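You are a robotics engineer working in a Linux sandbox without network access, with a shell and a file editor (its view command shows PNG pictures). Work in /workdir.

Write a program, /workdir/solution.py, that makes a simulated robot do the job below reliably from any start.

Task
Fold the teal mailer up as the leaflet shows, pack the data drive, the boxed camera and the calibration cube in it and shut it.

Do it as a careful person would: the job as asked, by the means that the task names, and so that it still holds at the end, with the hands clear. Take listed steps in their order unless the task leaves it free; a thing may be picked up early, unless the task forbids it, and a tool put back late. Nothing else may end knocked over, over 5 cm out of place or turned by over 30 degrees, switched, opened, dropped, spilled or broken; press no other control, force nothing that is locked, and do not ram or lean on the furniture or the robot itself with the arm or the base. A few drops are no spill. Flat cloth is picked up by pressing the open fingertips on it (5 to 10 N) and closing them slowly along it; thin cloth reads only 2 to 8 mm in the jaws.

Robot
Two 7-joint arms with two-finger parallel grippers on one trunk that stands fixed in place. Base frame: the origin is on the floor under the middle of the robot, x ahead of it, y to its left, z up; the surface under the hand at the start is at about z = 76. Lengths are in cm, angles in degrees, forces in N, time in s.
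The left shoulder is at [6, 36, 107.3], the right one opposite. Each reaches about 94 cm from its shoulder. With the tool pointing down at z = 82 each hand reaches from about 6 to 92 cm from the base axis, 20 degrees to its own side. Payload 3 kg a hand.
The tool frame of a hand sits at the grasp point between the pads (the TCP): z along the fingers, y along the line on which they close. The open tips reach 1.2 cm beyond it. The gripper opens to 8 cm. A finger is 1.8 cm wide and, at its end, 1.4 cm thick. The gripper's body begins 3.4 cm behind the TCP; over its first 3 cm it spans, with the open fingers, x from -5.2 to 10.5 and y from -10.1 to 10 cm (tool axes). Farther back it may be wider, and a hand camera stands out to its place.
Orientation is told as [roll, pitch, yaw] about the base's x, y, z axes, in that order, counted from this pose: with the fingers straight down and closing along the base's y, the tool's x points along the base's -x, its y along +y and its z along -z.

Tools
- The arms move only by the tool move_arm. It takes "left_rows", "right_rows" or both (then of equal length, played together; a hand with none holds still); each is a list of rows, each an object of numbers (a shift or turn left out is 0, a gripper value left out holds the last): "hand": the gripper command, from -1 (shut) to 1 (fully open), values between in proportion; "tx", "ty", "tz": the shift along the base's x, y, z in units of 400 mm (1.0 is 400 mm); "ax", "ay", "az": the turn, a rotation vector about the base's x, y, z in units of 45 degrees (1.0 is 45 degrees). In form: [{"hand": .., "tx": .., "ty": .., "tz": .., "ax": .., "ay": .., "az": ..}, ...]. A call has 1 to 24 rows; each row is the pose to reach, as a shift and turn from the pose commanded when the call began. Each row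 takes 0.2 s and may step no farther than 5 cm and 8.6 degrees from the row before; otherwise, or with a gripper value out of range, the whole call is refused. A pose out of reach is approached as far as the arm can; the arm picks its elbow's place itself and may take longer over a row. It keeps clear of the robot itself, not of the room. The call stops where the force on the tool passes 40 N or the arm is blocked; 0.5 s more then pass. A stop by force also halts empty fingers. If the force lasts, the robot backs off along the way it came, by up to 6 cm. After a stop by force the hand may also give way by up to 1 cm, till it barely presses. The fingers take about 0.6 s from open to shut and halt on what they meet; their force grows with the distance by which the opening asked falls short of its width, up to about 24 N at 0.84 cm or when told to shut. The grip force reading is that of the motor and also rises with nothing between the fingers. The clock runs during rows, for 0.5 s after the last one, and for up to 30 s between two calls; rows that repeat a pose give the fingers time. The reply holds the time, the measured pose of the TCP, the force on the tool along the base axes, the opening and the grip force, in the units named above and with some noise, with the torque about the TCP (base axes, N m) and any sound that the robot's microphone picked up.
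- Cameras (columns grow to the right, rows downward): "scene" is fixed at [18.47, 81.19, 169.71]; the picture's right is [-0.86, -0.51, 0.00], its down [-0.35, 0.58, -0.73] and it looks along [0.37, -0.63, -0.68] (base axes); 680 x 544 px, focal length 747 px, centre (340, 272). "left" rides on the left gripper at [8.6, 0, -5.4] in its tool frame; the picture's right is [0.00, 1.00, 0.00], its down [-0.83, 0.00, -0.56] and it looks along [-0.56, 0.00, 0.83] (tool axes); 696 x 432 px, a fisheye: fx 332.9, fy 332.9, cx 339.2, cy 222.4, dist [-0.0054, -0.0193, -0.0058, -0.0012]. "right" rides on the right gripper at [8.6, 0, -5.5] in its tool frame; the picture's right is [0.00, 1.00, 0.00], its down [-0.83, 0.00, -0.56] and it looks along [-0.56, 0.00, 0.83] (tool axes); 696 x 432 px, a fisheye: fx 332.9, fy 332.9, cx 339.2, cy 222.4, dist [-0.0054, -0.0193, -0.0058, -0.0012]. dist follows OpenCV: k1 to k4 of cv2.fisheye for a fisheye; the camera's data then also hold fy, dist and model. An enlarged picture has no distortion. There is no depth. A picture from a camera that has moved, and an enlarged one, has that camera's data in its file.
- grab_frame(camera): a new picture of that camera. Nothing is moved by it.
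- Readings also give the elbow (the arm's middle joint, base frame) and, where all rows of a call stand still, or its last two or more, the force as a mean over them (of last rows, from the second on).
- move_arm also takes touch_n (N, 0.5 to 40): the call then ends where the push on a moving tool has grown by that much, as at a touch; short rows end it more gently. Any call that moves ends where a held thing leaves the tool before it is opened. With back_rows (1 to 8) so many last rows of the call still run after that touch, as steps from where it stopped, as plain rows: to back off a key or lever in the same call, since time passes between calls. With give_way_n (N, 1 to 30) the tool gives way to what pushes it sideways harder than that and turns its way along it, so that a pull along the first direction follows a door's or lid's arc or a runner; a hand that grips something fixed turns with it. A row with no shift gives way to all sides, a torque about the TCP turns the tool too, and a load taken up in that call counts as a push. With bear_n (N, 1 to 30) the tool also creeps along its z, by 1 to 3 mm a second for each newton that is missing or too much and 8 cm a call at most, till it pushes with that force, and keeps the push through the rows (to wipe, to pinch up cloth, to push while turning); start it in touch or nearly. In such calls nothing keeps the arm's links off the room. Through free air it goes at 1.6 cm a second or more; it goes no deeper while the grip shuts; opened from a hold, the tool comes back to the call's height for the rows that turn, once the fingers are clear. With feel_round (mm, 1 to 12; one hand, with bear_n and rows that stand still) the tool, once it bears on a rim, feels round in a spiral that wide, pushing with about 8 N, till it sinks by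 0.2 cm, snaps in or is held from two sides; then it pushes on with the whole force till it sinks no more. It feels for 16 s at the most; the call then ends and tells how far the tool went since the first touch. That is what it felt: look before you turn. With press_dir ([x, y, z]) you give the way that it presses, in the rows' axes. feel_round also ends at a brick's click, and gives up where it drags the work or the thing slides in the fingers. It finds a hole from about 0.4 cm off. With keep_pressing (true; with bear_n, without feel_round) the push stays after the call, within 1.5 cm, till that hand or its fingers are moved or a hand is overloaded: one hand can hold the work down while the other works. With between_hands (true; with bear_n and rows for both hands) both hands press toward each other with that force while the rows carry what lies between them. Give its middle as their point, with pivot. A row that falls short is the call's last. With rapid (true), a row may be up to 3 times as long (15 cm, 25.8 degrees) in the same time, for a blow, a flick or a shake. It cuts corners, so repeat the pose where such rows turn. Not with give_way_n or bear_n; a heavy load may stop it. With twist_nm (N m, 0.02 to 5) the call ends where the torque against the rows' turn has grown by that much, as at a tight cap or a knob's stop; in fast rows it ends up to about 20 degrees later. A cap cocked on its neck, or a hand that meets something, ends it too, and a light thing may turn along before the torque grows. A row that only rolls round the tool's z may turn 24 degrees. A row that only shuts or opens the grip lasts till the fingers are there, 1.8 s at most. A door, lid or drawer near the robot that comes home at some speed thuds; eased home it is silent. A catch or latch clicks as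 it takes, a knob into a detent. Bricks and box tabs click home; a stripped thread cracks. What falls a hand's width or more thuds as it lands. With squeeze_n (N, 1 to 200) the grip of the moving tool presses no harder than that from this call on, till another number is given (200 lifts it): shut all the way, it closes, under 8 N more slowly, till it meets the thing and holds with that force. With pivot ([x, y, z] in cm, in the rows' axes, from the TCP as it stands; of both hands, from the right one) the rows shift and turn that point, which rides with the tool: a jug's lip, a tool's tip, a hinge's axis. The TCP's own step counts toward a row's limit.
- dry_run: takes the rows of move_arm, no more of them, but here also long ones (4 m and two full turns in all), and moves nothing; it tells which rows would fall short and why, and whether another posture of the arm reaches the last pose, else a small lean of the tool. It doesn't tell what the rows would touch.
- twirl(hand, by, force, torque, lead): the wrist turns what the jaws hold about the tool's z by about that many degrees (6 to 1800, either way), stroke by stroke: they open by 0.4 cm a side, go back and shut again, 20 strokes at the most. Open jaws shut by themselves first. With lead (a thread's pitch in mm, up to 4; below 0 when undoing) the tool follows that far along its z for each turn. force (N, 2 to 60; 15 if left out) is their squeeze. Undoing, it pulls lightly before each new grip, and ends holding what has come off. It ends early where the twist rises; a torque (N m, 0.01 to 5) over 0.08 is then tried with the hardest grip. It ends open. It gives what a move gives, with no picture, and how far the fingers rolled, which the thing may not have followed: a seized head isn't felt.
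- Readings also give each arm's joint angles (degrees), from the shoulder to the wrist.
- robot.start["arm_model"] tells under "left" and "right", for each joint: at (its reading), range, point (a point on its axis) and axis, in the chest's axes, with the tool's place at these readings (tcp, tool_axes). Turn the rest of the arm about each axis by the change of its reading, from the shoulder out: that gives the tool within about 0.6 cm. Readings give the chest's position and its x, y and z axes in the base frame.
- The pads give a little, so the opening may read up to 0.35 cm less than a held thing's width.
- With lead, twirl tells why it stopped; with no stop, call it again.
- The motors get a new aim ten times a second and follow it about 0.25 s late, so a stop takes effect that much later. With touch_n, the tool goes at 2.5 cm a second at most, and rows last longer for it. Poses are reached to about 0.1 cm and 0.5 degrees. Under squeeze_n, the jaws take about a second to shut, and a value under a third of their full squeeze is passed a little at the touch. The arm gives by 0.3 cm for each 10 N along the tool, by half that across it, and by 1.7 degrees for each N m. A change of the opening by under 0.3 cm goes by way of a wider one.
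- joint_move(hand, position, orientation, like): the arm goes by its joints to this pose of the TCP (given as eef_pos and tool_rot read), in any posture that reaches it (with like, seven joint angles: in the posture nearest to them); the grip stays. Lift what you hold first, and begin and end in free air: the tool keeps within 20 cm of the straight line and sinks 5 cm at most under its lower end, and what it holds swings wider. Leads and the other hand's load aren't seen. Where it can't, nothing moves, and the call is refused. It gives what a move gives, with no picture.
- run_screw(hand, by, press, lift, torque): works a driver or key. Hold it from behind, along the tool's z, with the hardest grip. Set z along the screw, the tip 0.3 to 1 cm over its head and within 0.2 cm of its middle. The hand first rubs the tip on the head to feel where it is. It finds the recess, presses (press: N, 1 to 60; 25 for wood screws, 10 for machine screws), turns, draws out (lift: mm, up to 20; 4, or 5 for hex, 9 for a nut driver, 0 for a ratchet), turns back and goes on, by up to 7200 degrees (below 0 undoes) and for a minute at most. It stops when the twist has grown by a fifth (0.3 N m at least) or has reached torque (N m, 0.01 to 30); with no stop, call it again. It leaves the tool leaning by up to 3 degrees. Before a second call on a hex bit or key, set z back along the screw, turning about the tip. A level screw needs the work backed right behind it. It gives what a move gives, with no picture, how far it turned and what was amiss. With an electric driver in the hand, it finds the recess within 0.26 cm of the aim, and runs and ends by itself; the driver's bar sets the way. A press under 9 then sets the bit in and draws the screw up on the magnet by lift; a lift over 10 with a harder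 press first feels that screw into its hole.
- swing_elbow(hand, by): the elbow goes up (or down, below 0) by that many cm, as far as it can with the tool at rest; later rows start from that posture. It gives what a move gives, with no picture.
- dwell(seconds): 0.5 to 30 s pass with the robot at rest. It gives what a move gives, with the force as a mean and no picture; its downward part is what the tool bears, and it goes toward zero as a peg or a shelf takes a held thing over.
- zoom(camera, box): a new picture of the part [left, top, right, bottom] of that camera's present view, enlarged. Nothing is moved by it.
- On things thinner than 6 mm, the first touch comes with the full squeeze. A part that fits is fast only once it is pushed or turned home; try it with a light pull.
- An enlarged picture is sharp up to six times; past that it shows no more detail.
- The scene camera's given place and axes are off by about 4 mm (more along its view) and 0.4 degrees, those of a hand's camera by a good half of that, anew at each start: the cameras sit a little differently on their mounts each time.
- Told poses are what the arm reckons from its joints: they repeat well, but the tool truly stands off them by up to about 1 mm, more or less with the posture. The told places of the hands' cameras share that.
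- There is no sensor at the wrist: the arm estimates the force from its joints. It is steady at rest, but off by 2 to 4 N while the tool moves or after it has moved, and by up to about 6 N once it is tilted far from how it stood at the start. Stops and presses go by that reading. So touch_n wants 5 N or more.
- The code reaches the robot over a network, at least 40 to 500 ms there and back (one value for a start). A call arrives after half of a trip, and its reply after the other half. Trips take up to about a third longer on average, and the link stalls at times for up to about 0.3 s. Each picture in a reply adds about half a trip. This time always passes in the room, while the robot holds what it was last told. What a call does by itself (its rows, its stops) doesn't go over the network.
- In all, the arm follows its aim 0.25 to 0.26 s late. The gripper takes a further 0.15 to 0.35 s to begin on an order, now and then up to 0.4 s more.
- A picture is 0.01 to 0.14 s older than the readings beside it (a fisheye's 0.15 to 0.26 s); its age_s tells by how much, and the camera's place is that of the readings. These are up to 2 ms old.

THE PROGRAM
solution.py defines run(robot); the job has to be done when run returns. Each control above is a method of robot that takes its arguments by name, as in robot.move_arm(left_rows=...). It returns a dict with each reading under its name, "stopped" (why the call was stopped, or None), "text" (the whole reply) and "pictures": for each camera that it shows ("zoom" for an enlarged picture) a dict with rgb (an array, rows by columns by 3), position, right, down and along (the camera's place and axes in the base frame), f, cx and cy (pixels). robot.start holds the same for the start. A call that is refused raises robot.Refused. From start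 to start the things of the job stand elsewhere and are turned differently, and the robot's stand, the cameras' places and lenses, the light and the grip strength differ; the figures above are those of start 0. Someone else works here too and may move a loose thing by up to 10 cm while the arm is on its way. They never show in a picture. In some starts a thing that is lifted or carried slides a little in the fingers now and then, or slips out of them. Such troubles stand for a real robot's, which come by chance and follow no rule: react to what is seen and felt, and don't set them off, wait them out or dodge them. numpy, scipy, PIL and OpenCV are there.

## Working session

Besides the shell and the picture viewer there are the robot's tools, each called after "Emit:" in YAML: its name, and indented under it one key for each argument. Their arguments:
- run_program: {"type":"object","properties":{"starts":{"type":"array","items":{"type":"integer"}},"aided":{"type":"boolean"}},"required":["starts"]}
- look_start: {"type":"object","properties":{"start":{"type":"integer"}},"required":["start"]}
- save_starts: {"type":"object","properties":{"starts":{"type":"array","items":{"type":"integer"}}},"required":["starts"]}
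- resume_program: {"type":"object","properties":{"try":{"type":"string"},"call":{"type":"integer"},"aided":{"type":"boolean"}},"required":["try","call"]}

Start 0 reads:
time: 0.0
left_eef_pos: [61.72, 11.71, 100.23]
left_tool_rot: [0.0, 0.0, 0.0]
left_contact_force: [0.0, 0.0, 0.0]
left_wrist_torque: [0.0, 0.0, 0.0]
left_grip_width: 8.01
left_grip_force: 0.1
left_joint angles: [18.7, 14.2, 5.2, 110.4, -1.6, 55.5, 24.6]
left_elbow: [20.59, 30.3, 135.9]
right_eef_pos: [47.78, -33.93, 108.48]
right_tool_rot: [0.0, 0.0, 0.0]
right_contact_force: [0.0, 0.0, 0.0]
right_wrist_torque: [0.0, 0.0, 0.0]
right_grip_width: 8.01
right_grip_force: 0.0
right_joint angles: [2.2, -23.1, 0.6, 140.6, 0.2, 62.5, 2.6]
right_elbow: [1.2, -36.11, 139.59]
chest position: [-0.0, -0.0, 107.3]
chest axes: [[1.0, 0.0, 0.0], [0.0, 1.0, 0.0], [0.0, 0.0, 1.0]]
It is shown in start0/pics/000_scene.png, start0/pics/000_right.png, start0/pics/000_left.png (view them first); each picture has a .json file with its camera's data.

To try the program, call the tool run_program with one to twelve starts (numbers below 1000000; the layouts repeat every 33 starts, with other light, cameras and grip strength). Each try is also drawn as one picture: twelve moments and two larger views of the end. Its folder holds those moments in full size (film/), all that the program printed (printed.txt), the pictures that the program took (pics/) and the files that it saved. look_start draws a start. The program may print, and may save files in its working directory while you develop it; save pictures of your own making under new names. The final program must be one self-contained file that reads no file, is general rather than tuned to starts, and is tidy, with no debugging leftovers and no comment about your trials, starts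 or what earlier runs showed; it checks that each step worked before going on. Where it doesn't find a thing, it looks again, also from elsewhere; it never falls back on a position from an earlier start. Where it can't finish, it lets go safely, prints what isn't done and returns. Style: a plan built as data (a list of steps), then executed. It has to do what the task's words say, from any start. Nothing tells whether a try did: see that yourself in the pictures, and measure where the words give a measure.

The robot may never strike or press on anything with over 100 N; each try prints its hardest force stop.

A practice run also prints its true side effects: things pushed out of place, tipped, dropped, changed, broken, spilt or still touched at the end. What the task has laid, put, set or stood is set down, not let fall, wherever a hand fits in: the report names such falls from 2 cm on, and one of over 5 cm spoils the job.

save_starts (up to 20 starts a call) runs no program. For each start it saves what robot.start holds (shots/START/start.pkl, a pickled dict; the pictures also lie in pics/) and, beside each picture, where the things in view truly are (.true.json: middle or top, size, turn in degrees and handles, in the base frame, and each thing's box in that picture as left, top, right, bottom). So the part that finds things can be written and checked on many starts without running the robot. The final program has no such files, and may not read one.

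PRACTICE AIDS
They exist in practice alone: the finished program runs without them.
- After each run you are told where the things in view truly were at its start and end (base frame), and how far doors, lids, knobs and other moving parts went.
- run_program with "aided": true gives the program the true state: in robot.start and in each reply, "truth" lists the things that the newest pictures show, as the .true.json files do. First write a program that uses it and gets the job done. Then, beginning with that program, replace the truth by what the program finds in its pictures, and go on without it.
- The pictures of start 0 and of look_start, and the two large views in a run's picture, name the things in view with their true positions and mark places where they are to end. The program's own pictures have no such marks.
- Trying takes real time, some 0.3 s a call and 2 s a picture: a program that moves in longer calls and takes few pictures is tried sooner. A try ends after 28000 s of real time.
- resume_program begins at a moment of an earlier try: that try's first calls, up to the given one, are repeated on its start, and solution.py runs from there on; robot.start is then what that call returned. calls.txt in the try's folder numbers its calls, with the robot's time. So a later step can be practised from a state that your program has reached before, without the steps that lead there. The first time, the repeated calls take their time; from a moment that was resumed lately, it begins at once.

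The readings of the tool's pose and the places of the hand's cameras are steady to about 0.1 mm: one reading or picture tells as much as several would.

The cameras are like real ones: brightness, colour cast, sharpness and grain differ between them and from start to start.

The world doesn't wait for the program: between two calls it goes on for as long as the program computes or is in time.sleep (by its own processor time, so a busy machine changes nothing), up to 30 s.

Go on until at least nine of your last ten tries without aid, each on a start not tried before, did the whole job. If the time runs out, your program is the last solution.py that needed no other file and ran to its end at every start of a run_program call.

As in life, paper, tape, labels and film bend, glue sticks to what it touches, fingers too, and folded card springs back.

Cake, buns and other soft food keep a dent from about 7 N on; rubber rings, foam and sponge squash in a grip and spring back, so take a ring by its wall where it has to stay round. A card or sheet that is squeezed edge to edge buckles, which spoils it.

```bash
cd /workdir; ls -laR . | head -50; cat start0/pics/*.json; nproc; free -g; python3 -V
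```

```text
.:
total 16
drwxr-xr-x  4 agent agent 4096 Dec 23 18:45 .
drwxr-xr-x 22 root  root  4096 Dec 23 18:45 ..
drwxr-xr-x  2 agent agent 4096 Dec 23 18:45 pics
drwxr-xr-x  3 agent agent 4096 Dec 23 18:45 start0

./pics:
total 8
drwxr-xr-x 2 agent agent 4096 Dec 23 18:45 .
drwxr-xr-x 4 agent agent 4096 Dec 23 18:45 ..

./start0:
total 12
drwxr-xr-x 3 agent agent 4096 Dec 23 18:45 .
drwxr-xr-x 4 agent agent 4096 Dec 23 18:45 ..
drwxr-xr-x 2 agent agent 4096 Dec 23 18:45 pics

./start0/pics:
total 1480
drwxr-xr-x 2 agent agent   4096 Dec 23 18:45 .
drwxr-xr-x 3 agent agent   4096 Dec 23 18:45 ..
-rw-r--r-- 1 agent agent    273 Jan  1  1970 000_left.json
-rw-r--r-- 1 agent agent 441535 Jan  1  1970 000_left.png
-rw-r--r-- 1 agent agent    271 Jan  1  1970 000_right.json
-rw-r--r-- 1 agent agent 454845 Jan  1  1970 000_right.png
-rw-r--r-- 1 agent agent    195 Jan  1  1970 000_scene.json
-rw-r--r-- 1 agent agent 591897 Jan  1  1970 000_scene.png
{"position": [53.12, 11.75, 105.66], "right": [-0.0004, 1.0, 0.0013], "down": [0.8259, -0.0004, 0.5637], "along": [0.5637, 0.0014, -0.8259], "f": 332.9, "cx": 339.2, "cy": 222.4, "fy": 332.9, "dist": [-0.0054, -0.0193, -0.0058, -0.0012], "model": "fisheye", "age_s": 0.229}{"position": [39.29, -33.94, 113.92], "right": [-0.0005, 1.0, 0.0009], "down": [0.826, -0.0001, 0.5637], "along": [0.5637, 0.001, -0.826], "f": 332.9, "cx": 339.2, "cy": 222.4, "fy": 332.9, "dist": [-0.0054, -0.0193, -0.0058, -0.0012], "model": "fisheye", "age_s": 0.195}{"position": [18.47, 81.19, 169.71], "right": [-0.8599, -0.5105, 0.0], "down": [-0.3467, 0.584, -0.734], "along": [0.3747, -0.6311, -0.6791], "f": 747.3, "cx": 340.0, "cy": 272.0, "age_s": 0.036}2
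               total        used        free      shared  buff/cache   available
Mem:               3           0           3           0           0           3
Swap:              0           0           0
Python 3.13.15
```

View /workdir/start0/pics/000_scene.png

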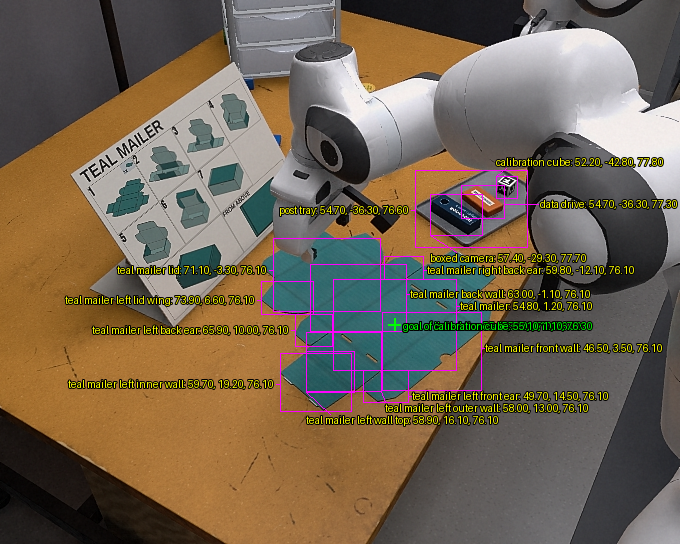

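View /workdir/start0/pics/000_right.png

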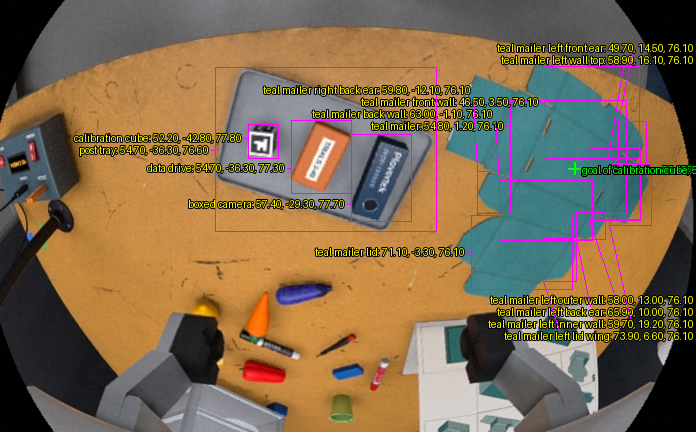

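View /workdir/start0/pics/000_left.png

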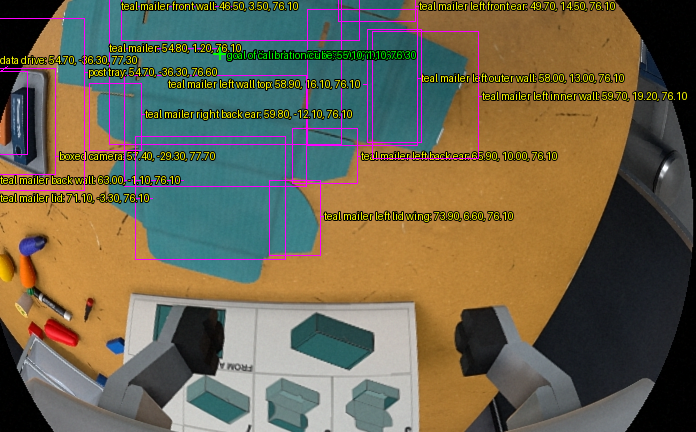

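Emit:
save_starts:
  starts: [0,1,2,3,4,5,6,7,8,9,10,11,12,13,14,15,16,17,18,19]

```text
shots/0: start.pkl, pics/000_scene.true.json, pics/000_right.true.json, pics/000_left.true.json
shots/1: start.pkl, pics/000_scene.true.json, pics/000_right.true.json, pics/000_left.true.json
shots/2: start.pkl, pics/000_scene.true.json, pics/000_right.true.json, pics/000_left.true.json
shots/3: start.pkl, pics/000_scene.true.json, pics/000_right.true.json, pics/000_left.true.json
shots/4: start.pkl, pics/000_scene.true.json, pics/000_right.true.json, pics/000_left.true.json
shots/5: start.pkl, pics/000_scene.true.json, pics/000_right.true.json, pics/000_left.true.json
shots/6: start.pkl, pics/000_scene.true.json, pics/000_right.true.json, pics/000_left.true.json
shots/7: start.pkl, pics/000_scene.true.json, pics/000_right.true.json, pics/000_left.true.json
shots/8: start.pkl, pics/000_scene.true.json, pics/000_right.true.json, pics/000_left.true.json
shots/9: start.pkl, pics/000_scene.true.json, pics/000_right.true.json, pics/000_left.true.json
shots/10: start.pkl, pics/000_scene.true.json, pics/000_right.true.json, pics/000_left.true.json
shots/11: start.pkl, pics/000_scene.true.json, pics/000_right.true.json, pics/000_left.true.json
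shots/12: start.pkl, pics/000_scene.true.json, pics/000_right.true.json, pics/000_left.true.json
shots/13: start.pkl, pics/000_scene.true.json, pics/000_right.true.json, pics/000_left.true.json
shots/14: start.pkl, pics/000_scene.true.json, pics/000_right.true.json, pics/000_left.true.json
shots/15: start.pkl, pics/000_scene.true.json, pics/000_right.true.json, pics/000_left.true.json
shots/16: start.pkl, pics/000_scene.true.json, pics/000_right.true.json, pics/000_left.true.json
shots/17: start.pkl, pics/000_scene.true.json, pics/000_right.true.json, pics/000_left.true.json
shots/18: start.pkl, pics/000_scene.true.json, pics/000_right.true.json, pics/000_left.true.json
shots/19: start.pkl, pics/000_scene.true.json, pics/000_right.true.json, pics/000_left.true.json
```

```bash
cd /workdir; cat > solution.py <<'E'
from PIL import Image
def run(robot):
    print({k:v for k,v in robot.start.items() if k not in ('pictures',)})
    r=robot.zoom(camera='scene',box=[60,50,330,330])
    print(r['text'])
    r=robot.zoom(camera='scene',box=[70,120,200,250])
    r=robot.zoom(camera='scene',box=[160,70,290,200])
    r=robot.zoom(camera='scene',box=[120,190,290,320])
    r=robot.zoom(camera='scene',box=[250,220,510,428])
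    print({k:v for k,v in r['pictures']['zoom'].items() if k!='rgb'}, r['pictures']['zoom']['rgb'].shape)
E
```

```text
(no output)
```

Emit:
run_program:
  starts: [0]
  aided: true

```text
start 0: the program ran to its end; ended at 2 s after 5 calls; force stops 0; side effects: none; picture: runs/002_start0/film.png
truly, at the start (base frame, cm): teal mailer middle [54.8, 1.2, 76.1], turned -105.0 degrees; data drive middle [54.7, -36.3, 77.3], turned -25.0 degrees; teal mailer inside top [55.1, 1.1, 76.3], turned -105.0 degrees; boxed camera middle [57.4, -29.3, 77.7], turned -18.0 degrees; calibration cube middle [52.2, -42.8, 77.8], turned -9.0 degrees; teal mailer left outer wall middle [58.0, 13.0, 76.1], turned to -0.0 degrees (shut 90.0, open 0.0); teal mailer left back ear middle [65.9, 10.0, 76.1], turned to 0.0 degrees (shut 90.0, open 0.0); teal mailer left wall top middle [58.9, 16.1, 76.1], turned to 0.0 degrees (shut 90.0, open 0.0); teal mailer left inner wall middle [59.7, 19.2, 76.1], turned to 0.0 degrees (shut 90.0, open 0.0); teal mailer left front ear middle [49.7, 14.5, 76.1], turned to -0.0 degrees (shut 90.0, open 0.0); teal mailer back wall middle [63.0, -1.1, 76.1], turned to -0.0 degrees (shut 90.0, open 0.0); teal mailer left lid wing middle [73.9, 6.6, 76.1], turned to 0.0 degrees (shut 90.0, open 0.0); teal mailer front wall middle [46.5, 3.5, 76.1], turned to 0.0 degrees (shut 90.0, open 0.0); teal mailer lid middle [71.1, -3.3, 76.1], turned to -0.0 degrees (shut 90.0, open 0.0); post tray middle [54.7, -36.3, 76.6], turned -21.0 degrees; teal mailer right back ear middle [59.8, -12.1, 76.1], turned to 0.0 degrees (shut 90.0, open 0.0)
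truly, at the end (base frame, cm): teal mailer middle [54.8, 1.2, 76.1], turned -105.0 degrees; data drive middle [54.7, -36.3, 77.3], turned -25.0 degrees; teal mailer inside top [55.1, 1.1, 76.3], turned -105.0 degrees; boxed camera middle [57.4, -29.3, 77.7], turned -18.0 degrees; calibration cube middle [52.2, -42.8, 77.8], turned -9.0 degrees; teal mailer left outer wall middle [58.0, 13.0, 76.1], turned to -0.0 degrees (shut 90.0, open 0.0); teal mailer left back ear middle [65.9, 10.0, 76.1], turned to 0.0 degrees (shut 90.0, open 0.0); teal mailer left wall top middle [58.9, 16.1, 76.1], turned to 0.0 degrees (shut 90.0, open 0.0); teal mailer left inner wall middle [59.7, 19.2, 76.1], turned to 0.0 degrees (shut 90.0, open 0.0); teal mailer left front ear middle [49.7, 14.5, 76.1], turned to -0.0 degrees (shut 90.0, open 0.0); teal mailer back wall middle [63.0, -1.1, 76.1], turned to -0.0 degrees (shut 90.0, open 0.0); teal mailer left lid wing middle [73.9, 6.6, 76.1], turned to 0.0 degrees (shut 90.0, open 0.0); teal mailer front wall middle [46.5, 3.5, 76.1], turned to 0.0 degrees (shut 90.0, open 0.0); teal mailer lid middle [71.1, -3.3, 76.1], turned to -0.0 degrees (shut 90.0, open 0.0); post tray middle [54.7, -36.3, 76.6], turned -21.0 degrees; teal mailer right back ear middle [59.8, -12.1, 76.1], turned to 0.0 degrees (shut 90.0, open 0.0)
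truly, parts that move: teal mailer left outer wall turns from 90 (shut) to 0 (open) degrees: -0 at the start, -0 to -0 on the way, -0 at the end; teal mailer left back ear turns from 90 (shut) to 0 (open) degrees: 0 at the start, 0 to 0 on the way, 0 at the end; teal mailer left wall top turns from 90 (shut) to 0 (open) degrees: 0 at the start, 0 to 0 on the way, 0 at the end; teal mailer left inner wall turns from 90 (shut) to 0 (open) degrees: 0 at the start, 0 to 0 on the way, 0 at the end; teal mailer left front ear turns from 90 (shut) to 0 (open) degrees: -0 at the start, -0 to -0 on the way, -0 at the end; teal mailer back wall turns from 90 (shut) to 0 (open) degrees: -0 at the start, -0 to -0 on the way, -0 at the end; teal mailer left lid wing turns from 90 (shut) to 0 (open) degrees: 0 at the start, 0 to 0 on the way, 0 at the end; teal mailer front wall turns from 90 (shut) to 0 (open) degrees: 0 at the start, 0 to 0 on the way, 0 at the end
ot': [73.1, 4.6, 76.1], 'now': 0.0, 'shut_open': [90.0, 0.0]}, {'name': 'teal mailer front wall', 'centre': [46.5, 3.5, 76.1], 'moves': 'turns', 'axis': [0.27, 0.96, 0.0], 'pivot': [49.3, 2.7, 76.1], 'now': 0.0, 'shut_open': [90.0, 0.0]}, {'name': 'teal mailer lid', 'centre': [71.1, -3.3, 76.1], 'moves': 'turns', 'axis': [-0.27, -0.96, 0.0], 'pivot': [65.8, -1.9, 76.1], 'now': -0.0, 'shut_open': [90.0, 0.0]}, {'name': 'post tray', 'centre': [54.7, -36.3, 76.6], 'size': [15.0, 24.0, 1.2], 'yaw': -21.0, 'tilt': 0, 'foot_top_z': [76.0, 77.2]}, {'name': 'teal mailer right back ear', 'centre': [59.8, -12.1, 76.1], 'handles': [[58.9, -13.9, 76.1]], 'moves': 'turns', 'axis': [-0.96, 0.27, 0.0], 'pivot': [60.7, -9.8, 76.1], 'now': 0.0, 'shut_open': [90.0, 0.0]}], 'arm_model': {'left': {'at': [18.7, 14.19, 5.18, 110.44, -1.58, 55.45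, 24.61], 'range': [[-164.0, 164.0], [-99.0, 99.0], [-164.0, 164.0], [6.0, 174.0], [-164.0, 164.0], [-33.0, 179.0], [-209.0, 119.0]], 'point': [[6.0, 36.0, 0.0], [6.0, 36.0, 0.0], [13.34, 33.52, 30.64], [20.64, 30.26, 28.62], [53.74, 15.35, 13.63], [53.74, 15.35, 13.63], [61.74, 11.69, 2.93]], 'axis': [[0.0, 0.0, -1.0], [0.3207, 0.9472, 0.0], [-0.2321, 0.0786, -0.9695], [0.4023, 0.9153, -0.0221], [-0.7488, 0.3428, 0.5673], [0.4166, 0.9091, 0.0006], [0.0, -0.0006, 1.0]], 'slides': [False, False, False, False, False, False, False], 'tcp': [61.74, 11.69, -7.07], 'tool_axes': [[-1.0, 0.0003, 0.0], [0.0003, 1.0, 0.0006], [0.0, 0.0006, -1.0]]}, 'right': {'at': [2.25, -23.13, 0.55, 140.63, 0.24, 62.51, 2.64], 'range': [[-164.0, 164.0], [-99.0, 99.0], [-164.0, 164.0], [6.0, 174.0], [-164.0, 164.0], [-33.0, 179.0], [-209.0, 119.0]], 'point': [[6.0, -36.0, 0.0], [6.0, -36.0, 0.0], [-6.4, -36.49, 29.06], [1.17, -36.11, 32.3], [39.0, -34.33, 21.88], [39.0, -34.33, 21.88], [47.79, -33.93, 11.18]], 'axis': [[0.0, 0.0, 1.0], [-0.0392, 0.9992, 0.0], [-0.3925, -0.0154, 0.9196], [-0.048, 0.9988, -0.0038], [0.886, 0.0409, -0.4618], [-0.0461, 0.9989, -0.0001], [-0.0003, -0.0001, -1.0]], 'slides': [False, False, False, False, False, False, False], 'tcp': [47.79, -33.93, 1.18], 'tool_axes': [[-1.0, -0.0001, 0.0003], [-0.0001, 1.0, -0.0001], [-0.0003, -0.0001, -1.0]]}}}
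1.94 times; it has an f, cx and cy of its own
{'position': array([ 18.47,  81.19, 169.71]), 'right': array([-0.8599, -0.5105,  0.    ]), 'down': array([-0.3467,  0.584 , -0.734 ]), 'along': array([ 0.3747, -0.6311, -0.6791]), 'f': 1954.5, 'cx': 235.4, 'cy': 136.0, 'age_s': 0.051} (544, 680, 3)
```

```bash
cd /workdir; ls -R runs | head -50; cat runs/002_start0/printed.txt | head -c 9000; cat runs/002_start0/calls.txt
```

```text
runs:
002_start0

runs/002_start0:
calls.txt
film
film.png
pics
printed.txt
solution.py

runs/002_start0/film:
00_0s.png
01_0s.png
02_0s.png
03_0s.png
04_0s.png
05_0s.png
06_2s.png
07_2s.png
08_2s.png
09_2s.png
10_2s.png
11_2s.png

runs/002_start0/pics:
000_left.json
000_left.png
000_right.json
000_right.png
000_scene.json
000_scene.png
001_zoom.json
001_zoom.png
002_zoom.json
002_zoom.png
003_zoom.json
003_zoom.png
004_zoom.json
004_zoom.png
005_zoom.json
005_zoom.png
{'stopped': None, 'text': 'time: 0.0\nleft_eef_pos: [61.72, 11.71, 100.23]\nleft_tool_rot: [0.0, 0.0, 0.0]\nleft_contact_force: [0.0, 0.0, 0.0]\nleft_wrist_torque: [0.0, 0.0, 0.0]\nleft_grip_width: 8.01\nleft_grip_force: 0.1\nleft_joint angles: [18.7, 14.2, 5.2, 110.4, -1.6, 55.5, 24.6]\nleft_elbow: [20.59, 30.3, 135.9]\nright_eef_pos: [47.78, -33.93, 108.48]\nright_tool_rot: [0.0, 0.0, 0.0]\nright_contact_force: [0.0, 0.0, 0.0]\nright_wrist_torque: [0.0, 0.0, 0.0]\nright_grip_width: 8.01\nright_grip_force: 0.0\nright_joint angles: [2.2, -23.1, 0.6, 140.6, 0.2, 62.5, 2.6]\nright_elbow: [1.2, -36.11, 139.59]\nchest position: [-0.0, -0.0, 107.3]\nchest axes: [[1.0, 0.0, 0.0], [0.0, 1.0, 0.0], [0.0, 0.0, 1.0]]', 'time': 0.0, 'left_eef_pos': [61.72, 11.71, 100.23], 'left_tool_rot': [0.0, 0.0, 0.0], 'left_contact_force': [0.0, 0.0, 0.0], 'left_wrist_torque': [0.0, 0.0, 0.0], 'left_grip_width':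 8.01, 'left_grip_force': 0.1, 'left_joint angles': [18.7, 14.2, 5.2, 110.4, -1.6, 55.5, 24.6], 'left_elbow': [20.59, 30.3, 135.9], 'right_eef_pos': [47.78, -33.93, 108.48], 'right_tool_rot': [0.0, 0.0, 0.0], 'right_contact_force': [0.0, 0.0, 0.0], 'right_wrist_torque': [0.0, 0.0, 0.0], 'right_grip_width': 8.01, 'right_grip_force': 0.0, 'right_joint angles': [2.2, -23.1, 0.6, 140.6, 0.2, 62.5, 2.6], 'right_elbow': [1.2, -36.11, 139.59], 'chest position': [-0.0, -0.0, 107.3], 'chest axes': [[1.0, 0.0, 0.0], [0.0, 1.0, 0.0], [0.0, 0.0, 1.0]], 'truth': [{'name': 'teal mailer', 'centre': [54.8, 1.2, 76.1], 'size': [18.6, 11.3, 0.3], 'yaw': -105.0, 'tilt': 0, 'foot_top_z': [76.0, 76.3]}, {'name': 'data drive', 'centre': [54.7, -36.3, 77.3], 'size': [8.0, 4.5, 1.8], 'yaw': -25.0, 'tilt': 0, 'foot_top_z': [76.4, 78.2]}, {'name': 'teal mailer inside', 'top': [55.1, 1.1, 76.3], 'size': [14.2, 8.6], 'yaw': -105.0}, {'name': 'boxed camera', 'centre': [57.4, -29.3, 77.7], 'size': [10.0, 3.6, 2.6], 'yaw': -18.0, 'tilt': 0, 'foot_top_z': [76.4, 79.0]}, {'name': 'calibration cube', 'centre': [52.2, -42.8, 77.8], 'size': [2.8, 2.8, 2.8], 'yaw': -9.0, 'tilt': 0, 'foot_top_z': [76.4, 79.2]}, {'name': 'teal mailer left outer wall', 'centre': [58.0, 13.0, 76.1], 'moves': 'turns', 'axis': [0.96, -0.27, 0.0], 'pivot': [57.3, 10.2, 76.1], 'now': -0.0, 'shut_open': [90.0, 0.0]}, {'name': 'teal mailer left back ear', 'centre': [65.9, 10.0, 76.1], 'handles': [[66.1, 12.0, 76.1]], 'moves': 'turns', 'axis': [0.96, -0.27, 0.0], 'pivot': [65.5, 7.6, 76.1], 'now': 0.0, 'shut_open': [90.0, 0.0]}, {'name': 'teal mailer left wall top', 'centre': [58.9, 16.1, 76.1], 'moves': 'turns', 'axis': [0.96, -0.27, 0.0], 'pivot': [58.8, 15.8, 76.1], 'now': 0.0, 'shut_open': [90.0, 0.0]}, {'name': 'teal mailer left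 inner wall', 'centre': [59.7, 19.2, 76.1], 'handles': [[60.3, 21.2, 76.1]], 'moves': 'turns', 'axis': [0.96, -0.27, 0.0], 'pivot': [59.0, 16.4, 76.1], 'now': 0.0, 'shut_open': [90.0, 0.0]}, {'name': 'teal mailer left front ear', 'centre': [49.7, 14.5, 76.1], 'handles': [[50.6, 16.3, 76.1]], 'moves': 'turns', 'axis': [0.96, -0.27, 0.0], 'pivot': [48.8, 12.2, 76.1], 'now': -0.0, 'shut_open': [90.0, 0.0]}, {'name': 'teal mailer back wall', 'centre': [63.0, -1.1, 76.1], 'moves': 'turns', 'axis': [-0.27, -0.96, 0.0], 'pivot': [60.2, -0.3, 76.1], 'now': -0.0, 'shut_open': [90.0, 0.0]}, {'name': 'teal mailer left lid wing', 'centre': [73.9, 6.6, 76.1], 'handles': [[75.6, 8.2, 76.1]], 'moves': 'turns', 'axis': [0.96, -0.27, 0.0], 'pivot': [73.1, 4.6, 76.1], 'now': 0.0, 'shut_open': [90.0, 0.0]}, {'name': 'teal mailer front wall', 'centre': [46.5, 3.5, 76.1], 'moves': 'turns', 'axis': [0.27, 0.96, 0.0], 'pivot': [49.3, 2.7, 76.1], 'now': 0.0, 'shut_open': [90.0, 0.0]}, {'name': 'teal mailer lid', 'centre': [71.1, -3.3, 76.1], 'moves': 'turns', 'axis': [-0.27, -0.96, 0.0], 'pivot': [65.8, -1.9, 76.1], 'now': -0.0, 'shut_open': [90.0, 0.0]}, {'name': 'post tray', 'centre': [54.7, -36.3, 76.6], 'size': [15.0, 24.0, 1.2], 'yaw': -21.0, 'tilt': 0, 'foot_top_z': [76.0, 77.2]}, {'name': 'teal mailer right back ear', 'centre': [59.8, -12.1, 76.1], 'handles': [[58.9, -13.9, 76.1]], 'moves': 'turns', 'axis': [-0.96, 0.27, 0.0], 'pivot': [60.7, -9.8, 76.1], 'now': 0.0, 'shut_open': [90.0, 0.0]}], 'arm_model': {'left': {'at': [18.7, 14.19, 5.18, 110.44, -1.58, 55.45, 24.61], 'range': [[-164.0, 164.0], [-99.0, 99.0], [-164.0, 164.0], [6.0, 174.0], [-164.0, 164.0], [-33.0, 179.0], [-209.0, 119.0]], 'point': [[6.0, 36.0, 0.0], [6.0, 36.0, 0.0], [13.34, 33.52, 30.64], [20.64, 30.26, 28.62], [53.74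, 15.35, 13.63], [53.74, 15.35, 13.63], [61.74, 11.69, 2.93]], 'axis': [[0.0, 0.0, -1.0], [0.3207, 0.9472, 0.0], [-0.2321, 0.0786, -0.9695], [0.4023, 0.9153, -0.0221], [-0.7488, 0.3428, 0.5673], [0.4166, 0.9091, 0.0006], [0.0, -0.0006, 1.0]], 'slides': [False, False, False, False, False, False, False], 'tcp': [61.74, 11.69, -7.07], 'tool_axes': [[-1.0, 0.0003, 0.0], [0.0003, 1.0, 0.0006], [0.0, 0.0006, -1.0]]}, 'right': {'at': [2.25, -23.13, 0.55, 140.63, 0.24, 62.51, 2.64], 'range': [[-164.0, 164.0], [-99.0, 99.0], [-164.0, 164.0], [6.0, 174.0], [-164.0, 164.0], [-33.0, 179.0], [-209.0, 119.0]], 'point': [[6.0, -36.0, 0.0], [6.0, -36.0, 0.0], [-6.4, -36.49, 29.06], [1.17, -36.11, 32.3], [39.0, -34.33, 21.88], [39.0, -34.33, 21.88], [47.79, -33.93, 11.18]], 'axis': [[0.0, 0.0, 1.0], [-0.0392, 0.9992, 0.0], [-0.3925, -0.0154, 0.9196], [-0.048, 0.9988, -0.0038], [0.886, 0.0409, -0.4618], [-0.0461, 0.9989, -0.0001], [-0.0003, -0.0001, -1.0]], 'slides': [False, False, False, False, False, False, False], 'tcp': [47.79, -33.93, 1.18], 'tool_axes': [[-1.0, -0.0001, 0.0003], [-0.0001, 1.0, -0.0001], [-0.0003, -0.0001, -1.0]]}}}
1.94 times; it has an f, cx and cy of its own
{'position': array([ 18.47,  81.19, 169.71]), 'right': array([-0.8599, -0.5105,  0.    ]), 'down': array([-0.3467,  0.584 , -0.734 ]), 'along': array([ 0.3747, -0.6311, -0.6791]), 'f': 1954.5, 'cx': 235.4, 'cy': 136.0, 'age_s': 0.051} (544, 680, 3)
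1 0.2 s zoom
2 0.6 s zoom
3 1.1 s zoom
4 1.5 s zoom
5 1.9 s zoom
```

View /workdir/runs/002_start0/pics/001_zoom.png

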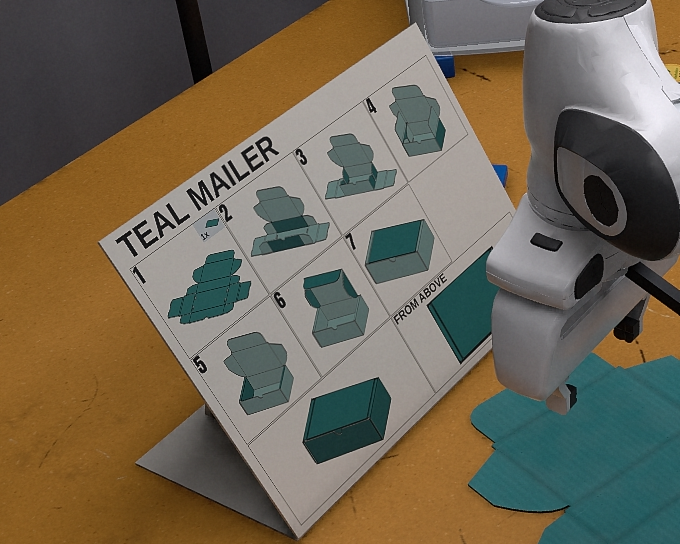

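View /workdir/runs/002_start0/pics/002_zoom.png

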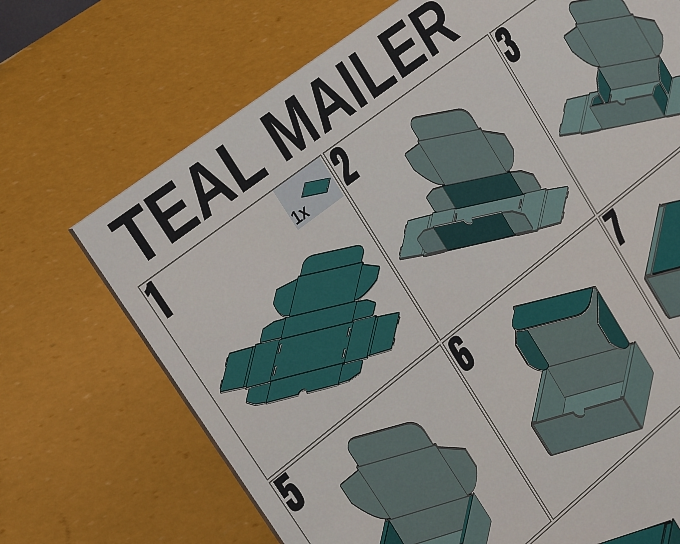

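View /workdir/runs/002_start0/pics/003_zoom.png

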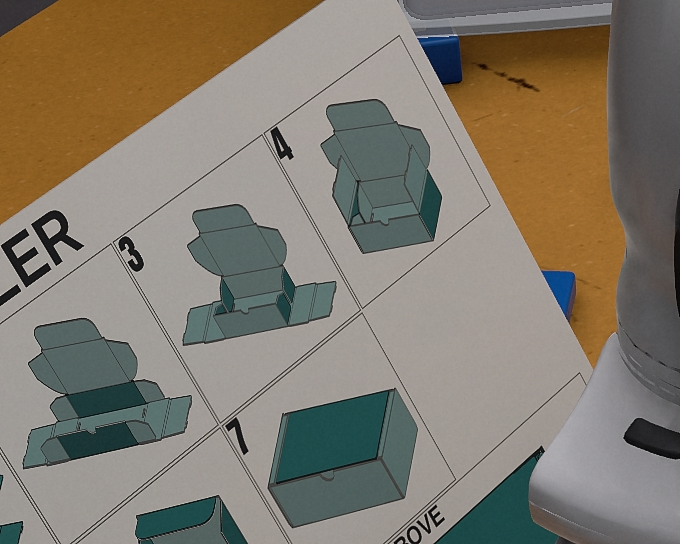

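View /workdir/runs/002_start0/pics/005_zoom.png

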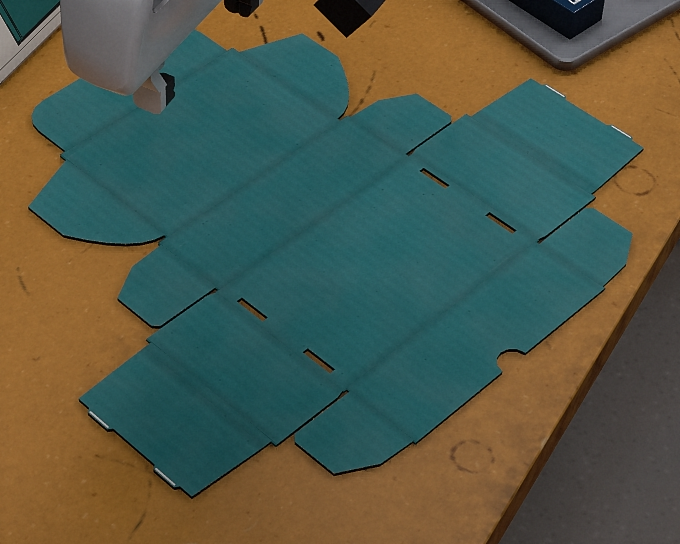

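```bash
cd /workdir; cat > /tmp/a.py <<'E'
import pickle,json,glob,numpy as np
from PIL import Image
ims=[]
for s in range(20):
    st=pickle.load(open(f'shots/{s}/start.pkl','rb'))
    T={}
    for c in ('scene','left','right'):
        for t in json.load(open(f'shots/{s}/pics/000_{c}.true.json')):
            T[t['name']]=t
    if s==0: print(T.keys()); print(json.load(open(f'shots/{s}/pics/000_scene.true.json'))[:2])
    print(s,st['left_eef_pos'],st['right_eef_pos'],st['chest position'],st['pictures']['scene']['position'])
    for n,t in T.items():
        if 'size' in t: print('    ',n,t.get('centre',t.get('top')),t['size'],t['yaw'])
    ims.append(Image.fromarray(st['pictures']['scene']['rgb']))
for k in range(0,20,6):
    W=Image.new('RGB',(680*3,544*2))
    for i,im in enumerate(ims[k:k+6]): W.paste(im,(680*(i%3),544*(i//3)))
    W.save(f'/tmp/sc{k}.png')
E
python3 /tmp/a.py
```

```text
Traceback (most recent call last):
  File "/tmp/a.py", line 9, in <module>
    T[t['name']]=t
      ~^^^^^^^^
TypeError: string indices must be integers, not 'str'
```

```bash
cd /workdir; cat shots/0/pics/000_scene.true.json | head -c 2500; ls shots/0/pics
```

```text
{"time_s": 0.0, "things": [{"name": "teal mailer", "centre": [54.8, 1.2, 76.1], "size": [18.6, 11.3, 0.3], "yaw": -105.0, "tilt": 0, "foot_top_z": [76.0, 76.3], "box": [333, 279, 456, 370]}, {"name": "data drive", "centre": [54.7, -36.3, 77.3], "size": [8.0, 4.5, 1.8], "yaw": -25.0, "tilt": 0, "foot_top_z": [76.4, 78.2], "box": [461, 185, 504, 218]}, {"name": "teal mailer inside", "top": [55.1, 1.1, 76.3], "size": [14.2, 8.6], "yaw": -105.0}, {"name": "boxed camera", "centre": [57.4, -29.3, 77.7], "size": [10.0, 3.6, 2.6], "yaw": -18.0, "tilt": 0, "foot_top_z": [76.4, 79.0], "box": [430, 194, 482, 235]}, {"name":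 "calibration cube", "centre": [52.2, -42.8, 77.8], "size": [2.8, 2.8, 2.8], "yaw": -9.0, "tilt": 0, "foot_top_z": [76.4, 79.2], "box": [496, 176, 517, 198]}, {"name": "teal mailer left outer wall", "centre": [58.0, 13.0, 76.1], "moves": "turns", "axis": [0.96, -0.27, 0.0], "pivot": [57.3, 10.2, 76.1], "now": -0.0, "shut_open": [90.0, 0.0], "box": [306, 332, 381, 391]}, {"name": "teal mailer left back ear", "centre": [65.9, 10.0, 76.1], "handles": [[66.1, 12.0, 76.1]], "moves": "turns", "axis": [0.96, -0.27, 0.0], "pivot": [65.5, 7.6, 76.1], "now": 0.0, "shut_open": [90.0, 0.0], "box": [295, 314, 332, 346]}, {"name": "teal mailer left wall top", "centre": [58.9, 16.1, 76.1], "moves": "turns", "axis": [0.96, -0.27, 0.0], "pivot": [58.8, 15.8, 76.1], "now": 0.0, "shut_open": [90.0, 0.0], "box": [306, 351, 354, 392]}, {"name": "teal mailer left inner wall", "centre": [59.7, 19.2, 76.1], "handles": [[60.3, 21.2, 76.1]], "moves": "turns", "axis": [0.96, -0.27, 0.0], "pivot": [59.0, 16.4, 76.1], "now": 0.0, "shut_open": [90.0, 0.0], "box": [280, 353, 351, 411]}, {"name": "teal mailer left front ear", "centre": [49.7, 14.5, 76.1], "handles": [[50.6, 16.3, 76.1]], "moves": "turns", "axis": [0.96, -0.27, 0.0], "pivot": [48.8, 12.2, 76.1], "now": -0.0, "shut_open": [90.0, 0.0], "box": [363, 370, 408, 402]}, {"name": "teal mailer back wall", "centre": [63.0, -1.1, 76.1], "moves": "turns", "axis": [-0.27, -0.96, 0.0], "pivot": [60.2, -0.3, 76.1], "now": -0.0, "shut_open": [90.0, 0.0], "box": [310, 264, 406, 331]}, {"name": "teal mailer left lid wing", "centre": [73.9, 6.6, 76.1], "handles": [[75.6, 8.2, 76.1]], "moves": "turns", "axis": [0.96, -0.27, 0.0], "pivot": [73.1, 4.6, 76.1], "now": 0.0, "shut_open": [90.0, 0.0], "box": [261, 281, 313, 314]}, {"name": "teal mailer front wall",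 "centre": [46.5, 3.5, 76.1], "moves": "turns", "axis": [0.27, 0.96, 0.0], "p000_left.json
000_left.png
000_left.true.json
000_right.json
000_right.png
000_right.true.json
000_scene.json
000_scene.png
000_scene.true.json
```

```bash
cd /workdir; sed -i "s/true.json')):/true.json'))['things']:/; s/; print(json.load.*//" /tmp/a.py; python3 /tmp/a.py
```

```text
dict_keys(['teal mailer', 'data drive', 'teal mailer inside', 'boxed camera', 'calibration cube', 'teal mailer left outer wall', 'teal mailer left back ear', 'teal mailer left wall top', 'teal mailer left inner wall', 'teal mailer left front ear', 'teal mailer back wall', 'teal mailer left lid wing', 'teal mailer front wall', 'teal mailer lid', 'post tray', 'teal mailer right back ear'])
0 [61.72, 11.71, 100.23] [47.78, -33.93, 108.48] [-0.0, -0.0, 107.3] [ 18.47  81.19 169.71]
     teal mailer [54.8, 1.2, 76.1] [18.6, 11.3, 0.3] -105.0
     data drive [54.7, -36.3, 77.3] [8.0, 4.5, 1.8] -25.0
     teal mailer inside [55.1, 1.1, 76.3] [14.2, 8.6] -105.0
     boxed camera [57.4, -29.3, 77.7] [10.0, 3.6, 2.6] -18.0
     calibration cube [52.2, -42.8, 77.8] [2.8, 2.8, 2.8] -9.0
     post tray [54.7, -36.3, 76.6] [15.0, 24.0, 1.2] -21.0
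1 [45.92, 24.33, 107.8] [63.44, -17.97, 100.21] [0.01, 0.03, 107.31] [ 25.09  69.41 153.14]
     teal mailer [46.5, 27.2, 76.1] [18.6, 11.3, 0.3] -121.0
     data drive [60.1, -10.7, 77.3] [8.0, 4.5, 1.8] -10.0
     teal mailer inside [46.8, 27.0, 76.3] [14.2, 8.6] -121.0
     boxed camera [60.8, -3.2, 77.7] [10.0, 3.6, 2.6] -3.0
     calibration cube [59.4, -17.7, 77.8] [2.8, 2.8, 2.8] 6.0
     toy eggplant [72.2, -19.7, 77.6] [9.1, 3.2, 3.1] -81.0
     post tray [60.1, -10.7, 76.6] [15.0, 24.0, 1.2] -6.0
     toy carrot [78.6, -27.9, 78.0] [11.4, 4.0, 4.0] -20.0
     toy lemon [78.4, -37.8, 78.5] [7.0, 5.1, 5.1] -10.0
     small screwdriver [88.6, -15.3, 76.7] [11.2, 1.3, 1.5] -43.0
2 [56.38, 13.82, 107.47] [46.46, -25.19, 106.31] [0.01, -0.0, 107.29] [ 26.26  59.2  140.82]
     teal mailer [60.1, 10.6, 76.1] [18.6, 11.3, 0.3] -85.0
     data drive [62.5, -24.7, 77.3] [8.0, 4.5, 1.8] -128.0
     teal mailer inside [60.5, 10.6, 76.3] [14.2, 8.6] -85.0
     boxed camera [68.7, -28.9, 77.7] [10.0, 3.6, 2.6] -121.0
     calibration cube [56.7, -20.8, 77.8] [2.8, 2.8, 2.8] -112.0
     post tray [62.5, -24.7, 76.6] [15.0, 24.0, 1.2] -124.0
3 [49.55, 30.68, 104.03] [63.87, -17.9, 101.45] [0.01, 0.01, 107.29] [ 22.12 109.55 165.76]
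     teal mailer [58.6, 30.5, 76.1] [18.6, 11.3, 0.3] -113.0
     data drive [60.8, -16.6, 77.3] [8.0, 4.5, 1.8] -29.0
     teal mailer inside [59.0, 30.4, 76.3] [14.2, 8.6] -113.0
     boxed camera [64.0, -9.8, 77.7] [10.0, 3.6, 2.6] -22.0
     calibration cube [57.9, -23.0, 77.8] [2.8, 2.8, 2.8] -13.0
     post tray [60.8, -16.6, 76.6] [15.0, 24.0, 1.2] -25.0
     toy eggplant [82.2, -19.7, 77.6] [9.1, 3.2, 3.1] -81.0
4 [57.04, 35.48, 105.6] [50.14, -12.02, 107.05] [-0.01, -0.01, 107.27] [ 40.64  82.64 143.77]
     teal mailer [55.7, 29.5, 76.1] [18.6, 11.3, 0.3] -89.0
     data drive [57.7, -11.4, 77.3] [8.0, 4.5, 1.8] -140.0
     teal mailer inside [56.1, 29.5, 76.3] [14.2, 8.6] -89.0
     boxed camera [62.9, -16.8, 77.7] [10.0, 3.6, 2.6] -133.0
     calibration cube [52.9, -6.4, 77.8] [2.8, 2.8, 2.8] -124.0
     post tray [57.7, -11.4, 76.6] [15.0, 24.0, 1.2] -136.0
5 [50.57, 13.55, 101.84] [58.88, -30.72, 105.53] [-0.01, 0.0, 107.34] [ 11.3   60.69 136.86]
     teal mailer [54.7, 12.2, 76.1] [18.6, 11.3, 0.3] -120.0
     data drive [58.0, -28.7, 77.3] [8.0, 4.5, 1.8] -27.0
     teal mailer inside [55.1, 12.0, 76.3] [14.2, 8.6] -120.0
     boxed camera [60.9, -21.8, 77.7] [10.0, 3.6, 2.6] -20.0
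     calibration cube [55.2, -35.1, 77.8] [2.8, 2.8, 2.8] -11.0
     post tray [58.0, -28.7, 76.6] [15.0, 24.0, 1.2] -23.0
6 [53.01, 12.92, 108.86] [55.13, -36.28, 99.43] [0.0, 0.0, 107.3] [ 10.56  64.72 138.84]
     teal mailer [43.4, 12.4, 76.1] [18.6, 11.3, 0.3] -85.0
     data drive [53.1, -28.2, 77.3] [8.0, 4.5, 1.8] 97.0
     teal mailer inside [43.8, 12.4, 76.3] [14.2, 8.6] -85.0
     boxed camera [45.7, -29.7, 77.7] [10.0, 3.6, 2.6] 104.0
     calibration cube [59.9, -26.9, 77.8] [2.8, 2.8, 2.8] 113.0
     post tray [53.1, -28.2, 76.6] [15.0, 24.0, 1.2] 101.0
     toy eggplant [72.2, -34.7, 77.6] [9.1, 3.2, 3.1] -81.0
     toy carrot [78.6, -42.9, 78.0] [11.4, 4.0, 4.0] -20.0
     toy lemon [78.4, -52.8, 78.5] [7.0, 5.1, 5.1] -10.0
7 [61.17, 25.05, 106.32] [49.94, -28.09, 109.76] [-0.0, -0.01, 107.31] [ 27.3   99.01 159.16]
     teal mailer [61.5, 12.8, 76.1] [18.6, 11.3, 0.3] -115.0
     data drive [63.5, -24.6, 77.3] [8.0, 4.5, 1.8] -158.0
     teal mailer inside [61.9, 12.7, 76.3] [14.2, 8.6] -115.0
     boxed camera [66.8, -31.4, 77.7] [10.0, 3.6, 2.6] -151.0
     calibration cube [60.5, -18.3, 77.8] [2.8, 2.8, 2.8] -142.0
     post tray [63.5, -24.6, 76.6] [15.0, 24.0, 1.2] -154.0
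8 [54.87, 25.83, 109.35] [59.3, -22.83, 101.43] [-0.01, 0.01, 107.28] [ 14.68  64.16 134.4 ]
     teal mailer [53.8, 16.0, 76.1] [18.6, 11.3, 0.3] -95.0
     data drive [58.9, -22.1, 77.3] [8.0, 4.5, 1.8] 100.0
     teal mailer inside [54.2, 16.0, 76.3] [14.2, 8.6] -95.0
     boxed camera [51.6, -23.9, 77.7] [10.0, 3.6, 2.6] 107.0
     calibration cube [65.7, -20.3, 77.8] [2.8, 2.8, 2.8] 116.0
     post tray [58.9, -22.1, 76.6] [15.0, 24.0, 1.2] 104.0
     toy eggplant [77.2, -29.7, 77.6] [9.1, 3.2, 3.1] -81.0
9 [60.4, 18.77, 106.31] [43.57, -28.76, 104.89] [0.01, -0.01, 107.3] [ 65.82  76.97 136.67]
     teal mailer [63.6, 14.8, 76.1] [18.6, 11.3, 0.3] -85.0
     data drive [71.8, -26.9, 77.3] [8.0, 4.5, 1.8] -18.0
     teal mailer inside [64.0, 14.8, 76.3] [14.2, 8.6] -85.0
     boxed camera [73.6, -19.6, 77.7] [10.0, 3.6, 2.6] -11.0
     calibration cube [70.1, -33.7, 77.8] [2.8, 2.8, 2.8] -2.0
10 [55.03, 17.5, 106.39] [60.51, -29.84, 108.16] [0.0, -0.02, 107.32] [ 65.08  68.49 144.31]
     teal mailer [57.0, 9.9, 76.1] [18.6, 11.3, 0.3] -97.0
     data drive [63.7, -25.3, 77.3] [8.0, 4.5, 1.8] -160.0
     teal mailer inside [57.4, 9.8, 76.3] [14.2, 8.6] -97.0
     boxed camera [66.7, -32.2, 77.7] [10.0, 3.6, 2.6] -153.0
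     calibration cube [60.8, -18.9, 77.8] [2.8, 2.8, 2.8] -144.0
     post tray [63.7, -25.3, 76.6] [15.0, 24.0, 1.2] -156.0
11 [62.7, 19.72, 101.85] [61.28, -22.86, 107.63] [0.0, -0.0, 107.29] [ 38.25  69.32 148.  ]
     teal mailer [58.1, 19.7, 76.1] [18.6, 11.3, 0.3] -86.0
     data drive [64.3, -22.1, 77.3] [8.0, 4.5, 1.8] -19.0
     teal mailer inside [58.5, 19.7, 76.3] [14.2, 8.6] -86.0
     boxed camera [66.2, -14.9, 77.7] [10.0, 3.6, 2.6] -12.0
     calibration cube [62.5, -28.9, 77.8] [2.8, 2.8, 2.8] -3.0
12 [56.45, 38.35, 105.31] [63.21, -18.31, 101.36] [0.01, 0.0, 107.3] [ 48.3   77.77 149.83]
     teal mailer [66.5, 30.2, 76.1] [18.6, 11.3, 0.3] -86.0
     data drive [76.9, -2.7, 77.3] [8.0, 4.5, 1.8] 85.0
     teal mailer inside [66.9, 30.2, 76.3] [14.2, 8.6] -86.0
     boxed camera [69.4, -2.7, 77.7] [10.0, 3.6, 2.6] 92.0
     calibration cube [83.9, -2.8, 77.8] [2.8, 2.8, 2.8] 101.0
     post tray [76.9, -2.7, 76.6] [15.0, 24.0, 1.2] 89.0
     toy eggplant [87.2, -19.7, 77.6] [9.1, 3.2, 3.1] -81.0
13 [63.08, 19.08, 106.85] [50.84, -23.12, 108.96] [0.0, -0.0, 107.29] [ 23.84  90.93 166.5 ]
     teal mailer [59.3, 14.9, 76.1] [18.6, 11.3, 0.3] -81.0
     data drive [70.5, -29.8, 77.3] [8.0, 4.5, 1.8] 14.0
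     teal mailer inside [59.7, 14.9, 76.3] [14.2, 8.6] -81.0
     boxed camera [68.2, -22.7, 77.7] [10.0, 3.6, 2.6] 21.0
     calibration cube [72.6, -36.5, 77.8] [2.8, 2.8, 2.8] 30.0
14 [62.35, 19.47, 100.37] [50.94, -29.08, 108.9] [-0.01, 0.0, 107.29] [ 36.31  70.14 140.45]
     teal mailer [59.0, 15.1, 76.1] [18.6, 11.3, 0.3] -128.0
     data drive [58.0, -21.4, 77.3] [8.0, 4.5, 1.8] -141.0
     teal mailer inside [59.3, 14.9, 76.3] [14.2, 8.6] -128.0
     boxed camera [63.1, -26.9, 77.7] [10.0, 3.6, 2.6] -134.0
     calibration cube [53.2, -16.3, 77.8] [2.8, 2.8, 2.8] -125.0
15 [52.51, 10.06, 109.87] [40.84, -31.15, 103.06] [0.0, 0.0, 107.3] [ 22.73  62.95 142.61]
     teal mailer [48.9, 12.0, 76.1] [18.6, 11.3, 0.3] -89.0
     data drive [53.2, -29.2, 77.3] [8.0, 4.5, 1.8] 45.0
     teal mailer inside [49.3, 12.0, 76.3] [14.2, 8.6] -89.0
     boxed camera [47.6, -24.2, 77.7] [10.0, 3.6, 2.6] 52.0
     calibration cube [58.4, -33.8, 77.8] [2.8, 2.8, 2.8] 61.0
     post tray [53.2, -29.2, 76.6] [15.0, 24.0, 1.2] 49.0
16 [55.37, 11.33, 101.07] [49.5, -30.0, 101.93] [-0.01, 0.02, 107.29] [ 22.66  53.48 145.21]
     teal mailer [59.6, 7.4, 76.1] [18.6, 11.3, 0.3] -98.0
     data drive [61.7, -27.6, 77.3] [8.0, 4.5, 1.8] 85.0
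     teal mailer inside [60.0, 7.4, 76.3] [14.2, 8.6] -98.0
     boxed camera [54.2, -27.4, 77.7] [10.0, 3.6, 2.6] 92.0
     calibration cube [68.7, -27.8, 77.8] [2.8, 2.8, 2.8] 101.0
     post tray [61.7, -27.6, 76.6] [15.0, 24.0, 1.2] 89.0
17 [40.77, 4.81, 109.5] [44.74, -37.5, 110.11] [-0.0, -0.01, 107.31] [ 49.99  99.18 152.29]
     teal mailer [59.3, 4.9, 76.1] [18.6, 11.3, 0.3] -72.0
     data drive [61.3, -29.9, 77.3] [8.0, 4.5, 1.8] 106.0
     teal mailer inside [59.7, 5.0, 76.3] [14.2, 8.6] -72.0
     boxed camera [54.2, -32.6, 77.7] [10.0, 3.6, 2.6] 113.0
     calibration cube [67.8, -27.5, 77.8] [2.8, 2.8, 2.8] 122.0
     post tray [61.3, -29.9, 76.6] [15.0, 24.0, 1.2] 110.0
18 [51.6, 23.24, 99.8] [54.45, -22.3, 100.49] [-0.0, -0.01, 107.3] [  4.32 -70.9  222.47]
     teal mailer [56.1, 12.0, 76.1] [18.6, 11.3, 0.3] -90.0
     data drive [63.6, -21.1, 77.3] [8.0, 4.5, 1.8] 74.0
     teal mailer inside [56.5, 12.0, 76.3] [14.2, 8.6] -90.0
     boxed camera [56.2, -19.6, 77.7] [10.0, 3.6, 2.6] 81.0
     calibration cube [70.4, -22.6, 77.8] [2.8, 2.8, 2.8] 90.0
     post tray [63.6, -21.1, 76.6] [15.0, 24.0, 1.2] 78.0
19 [40.86, 4.03, 109.0] [44.71, -38.26, 109.62] [-0.01, 0.01, 107.3] [ 21.53  51.54 153.92]
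     teal mailer [51.5, 9.3, 76.1] [18.6, 11.3, 0.3] -121.0
     data drive [53.1, -32.0, 77.3] [8.0, 4.5, 1.8] 22.0
     teal mailer inside [51.9, 9.1, 76.3] [14.2, 8.6] -121.0
     boxed camera [49.8, -25.3, 77.7] [10.0, 3.6, 2.6] 29.0
     calibration cube [56.2, -38.3, 77.8] [2.8, 2.8, 2.8] 38.0
     post tray [53.1, -32.0, 76.6] [15.0, 24.0, 1.2] 26.0
```

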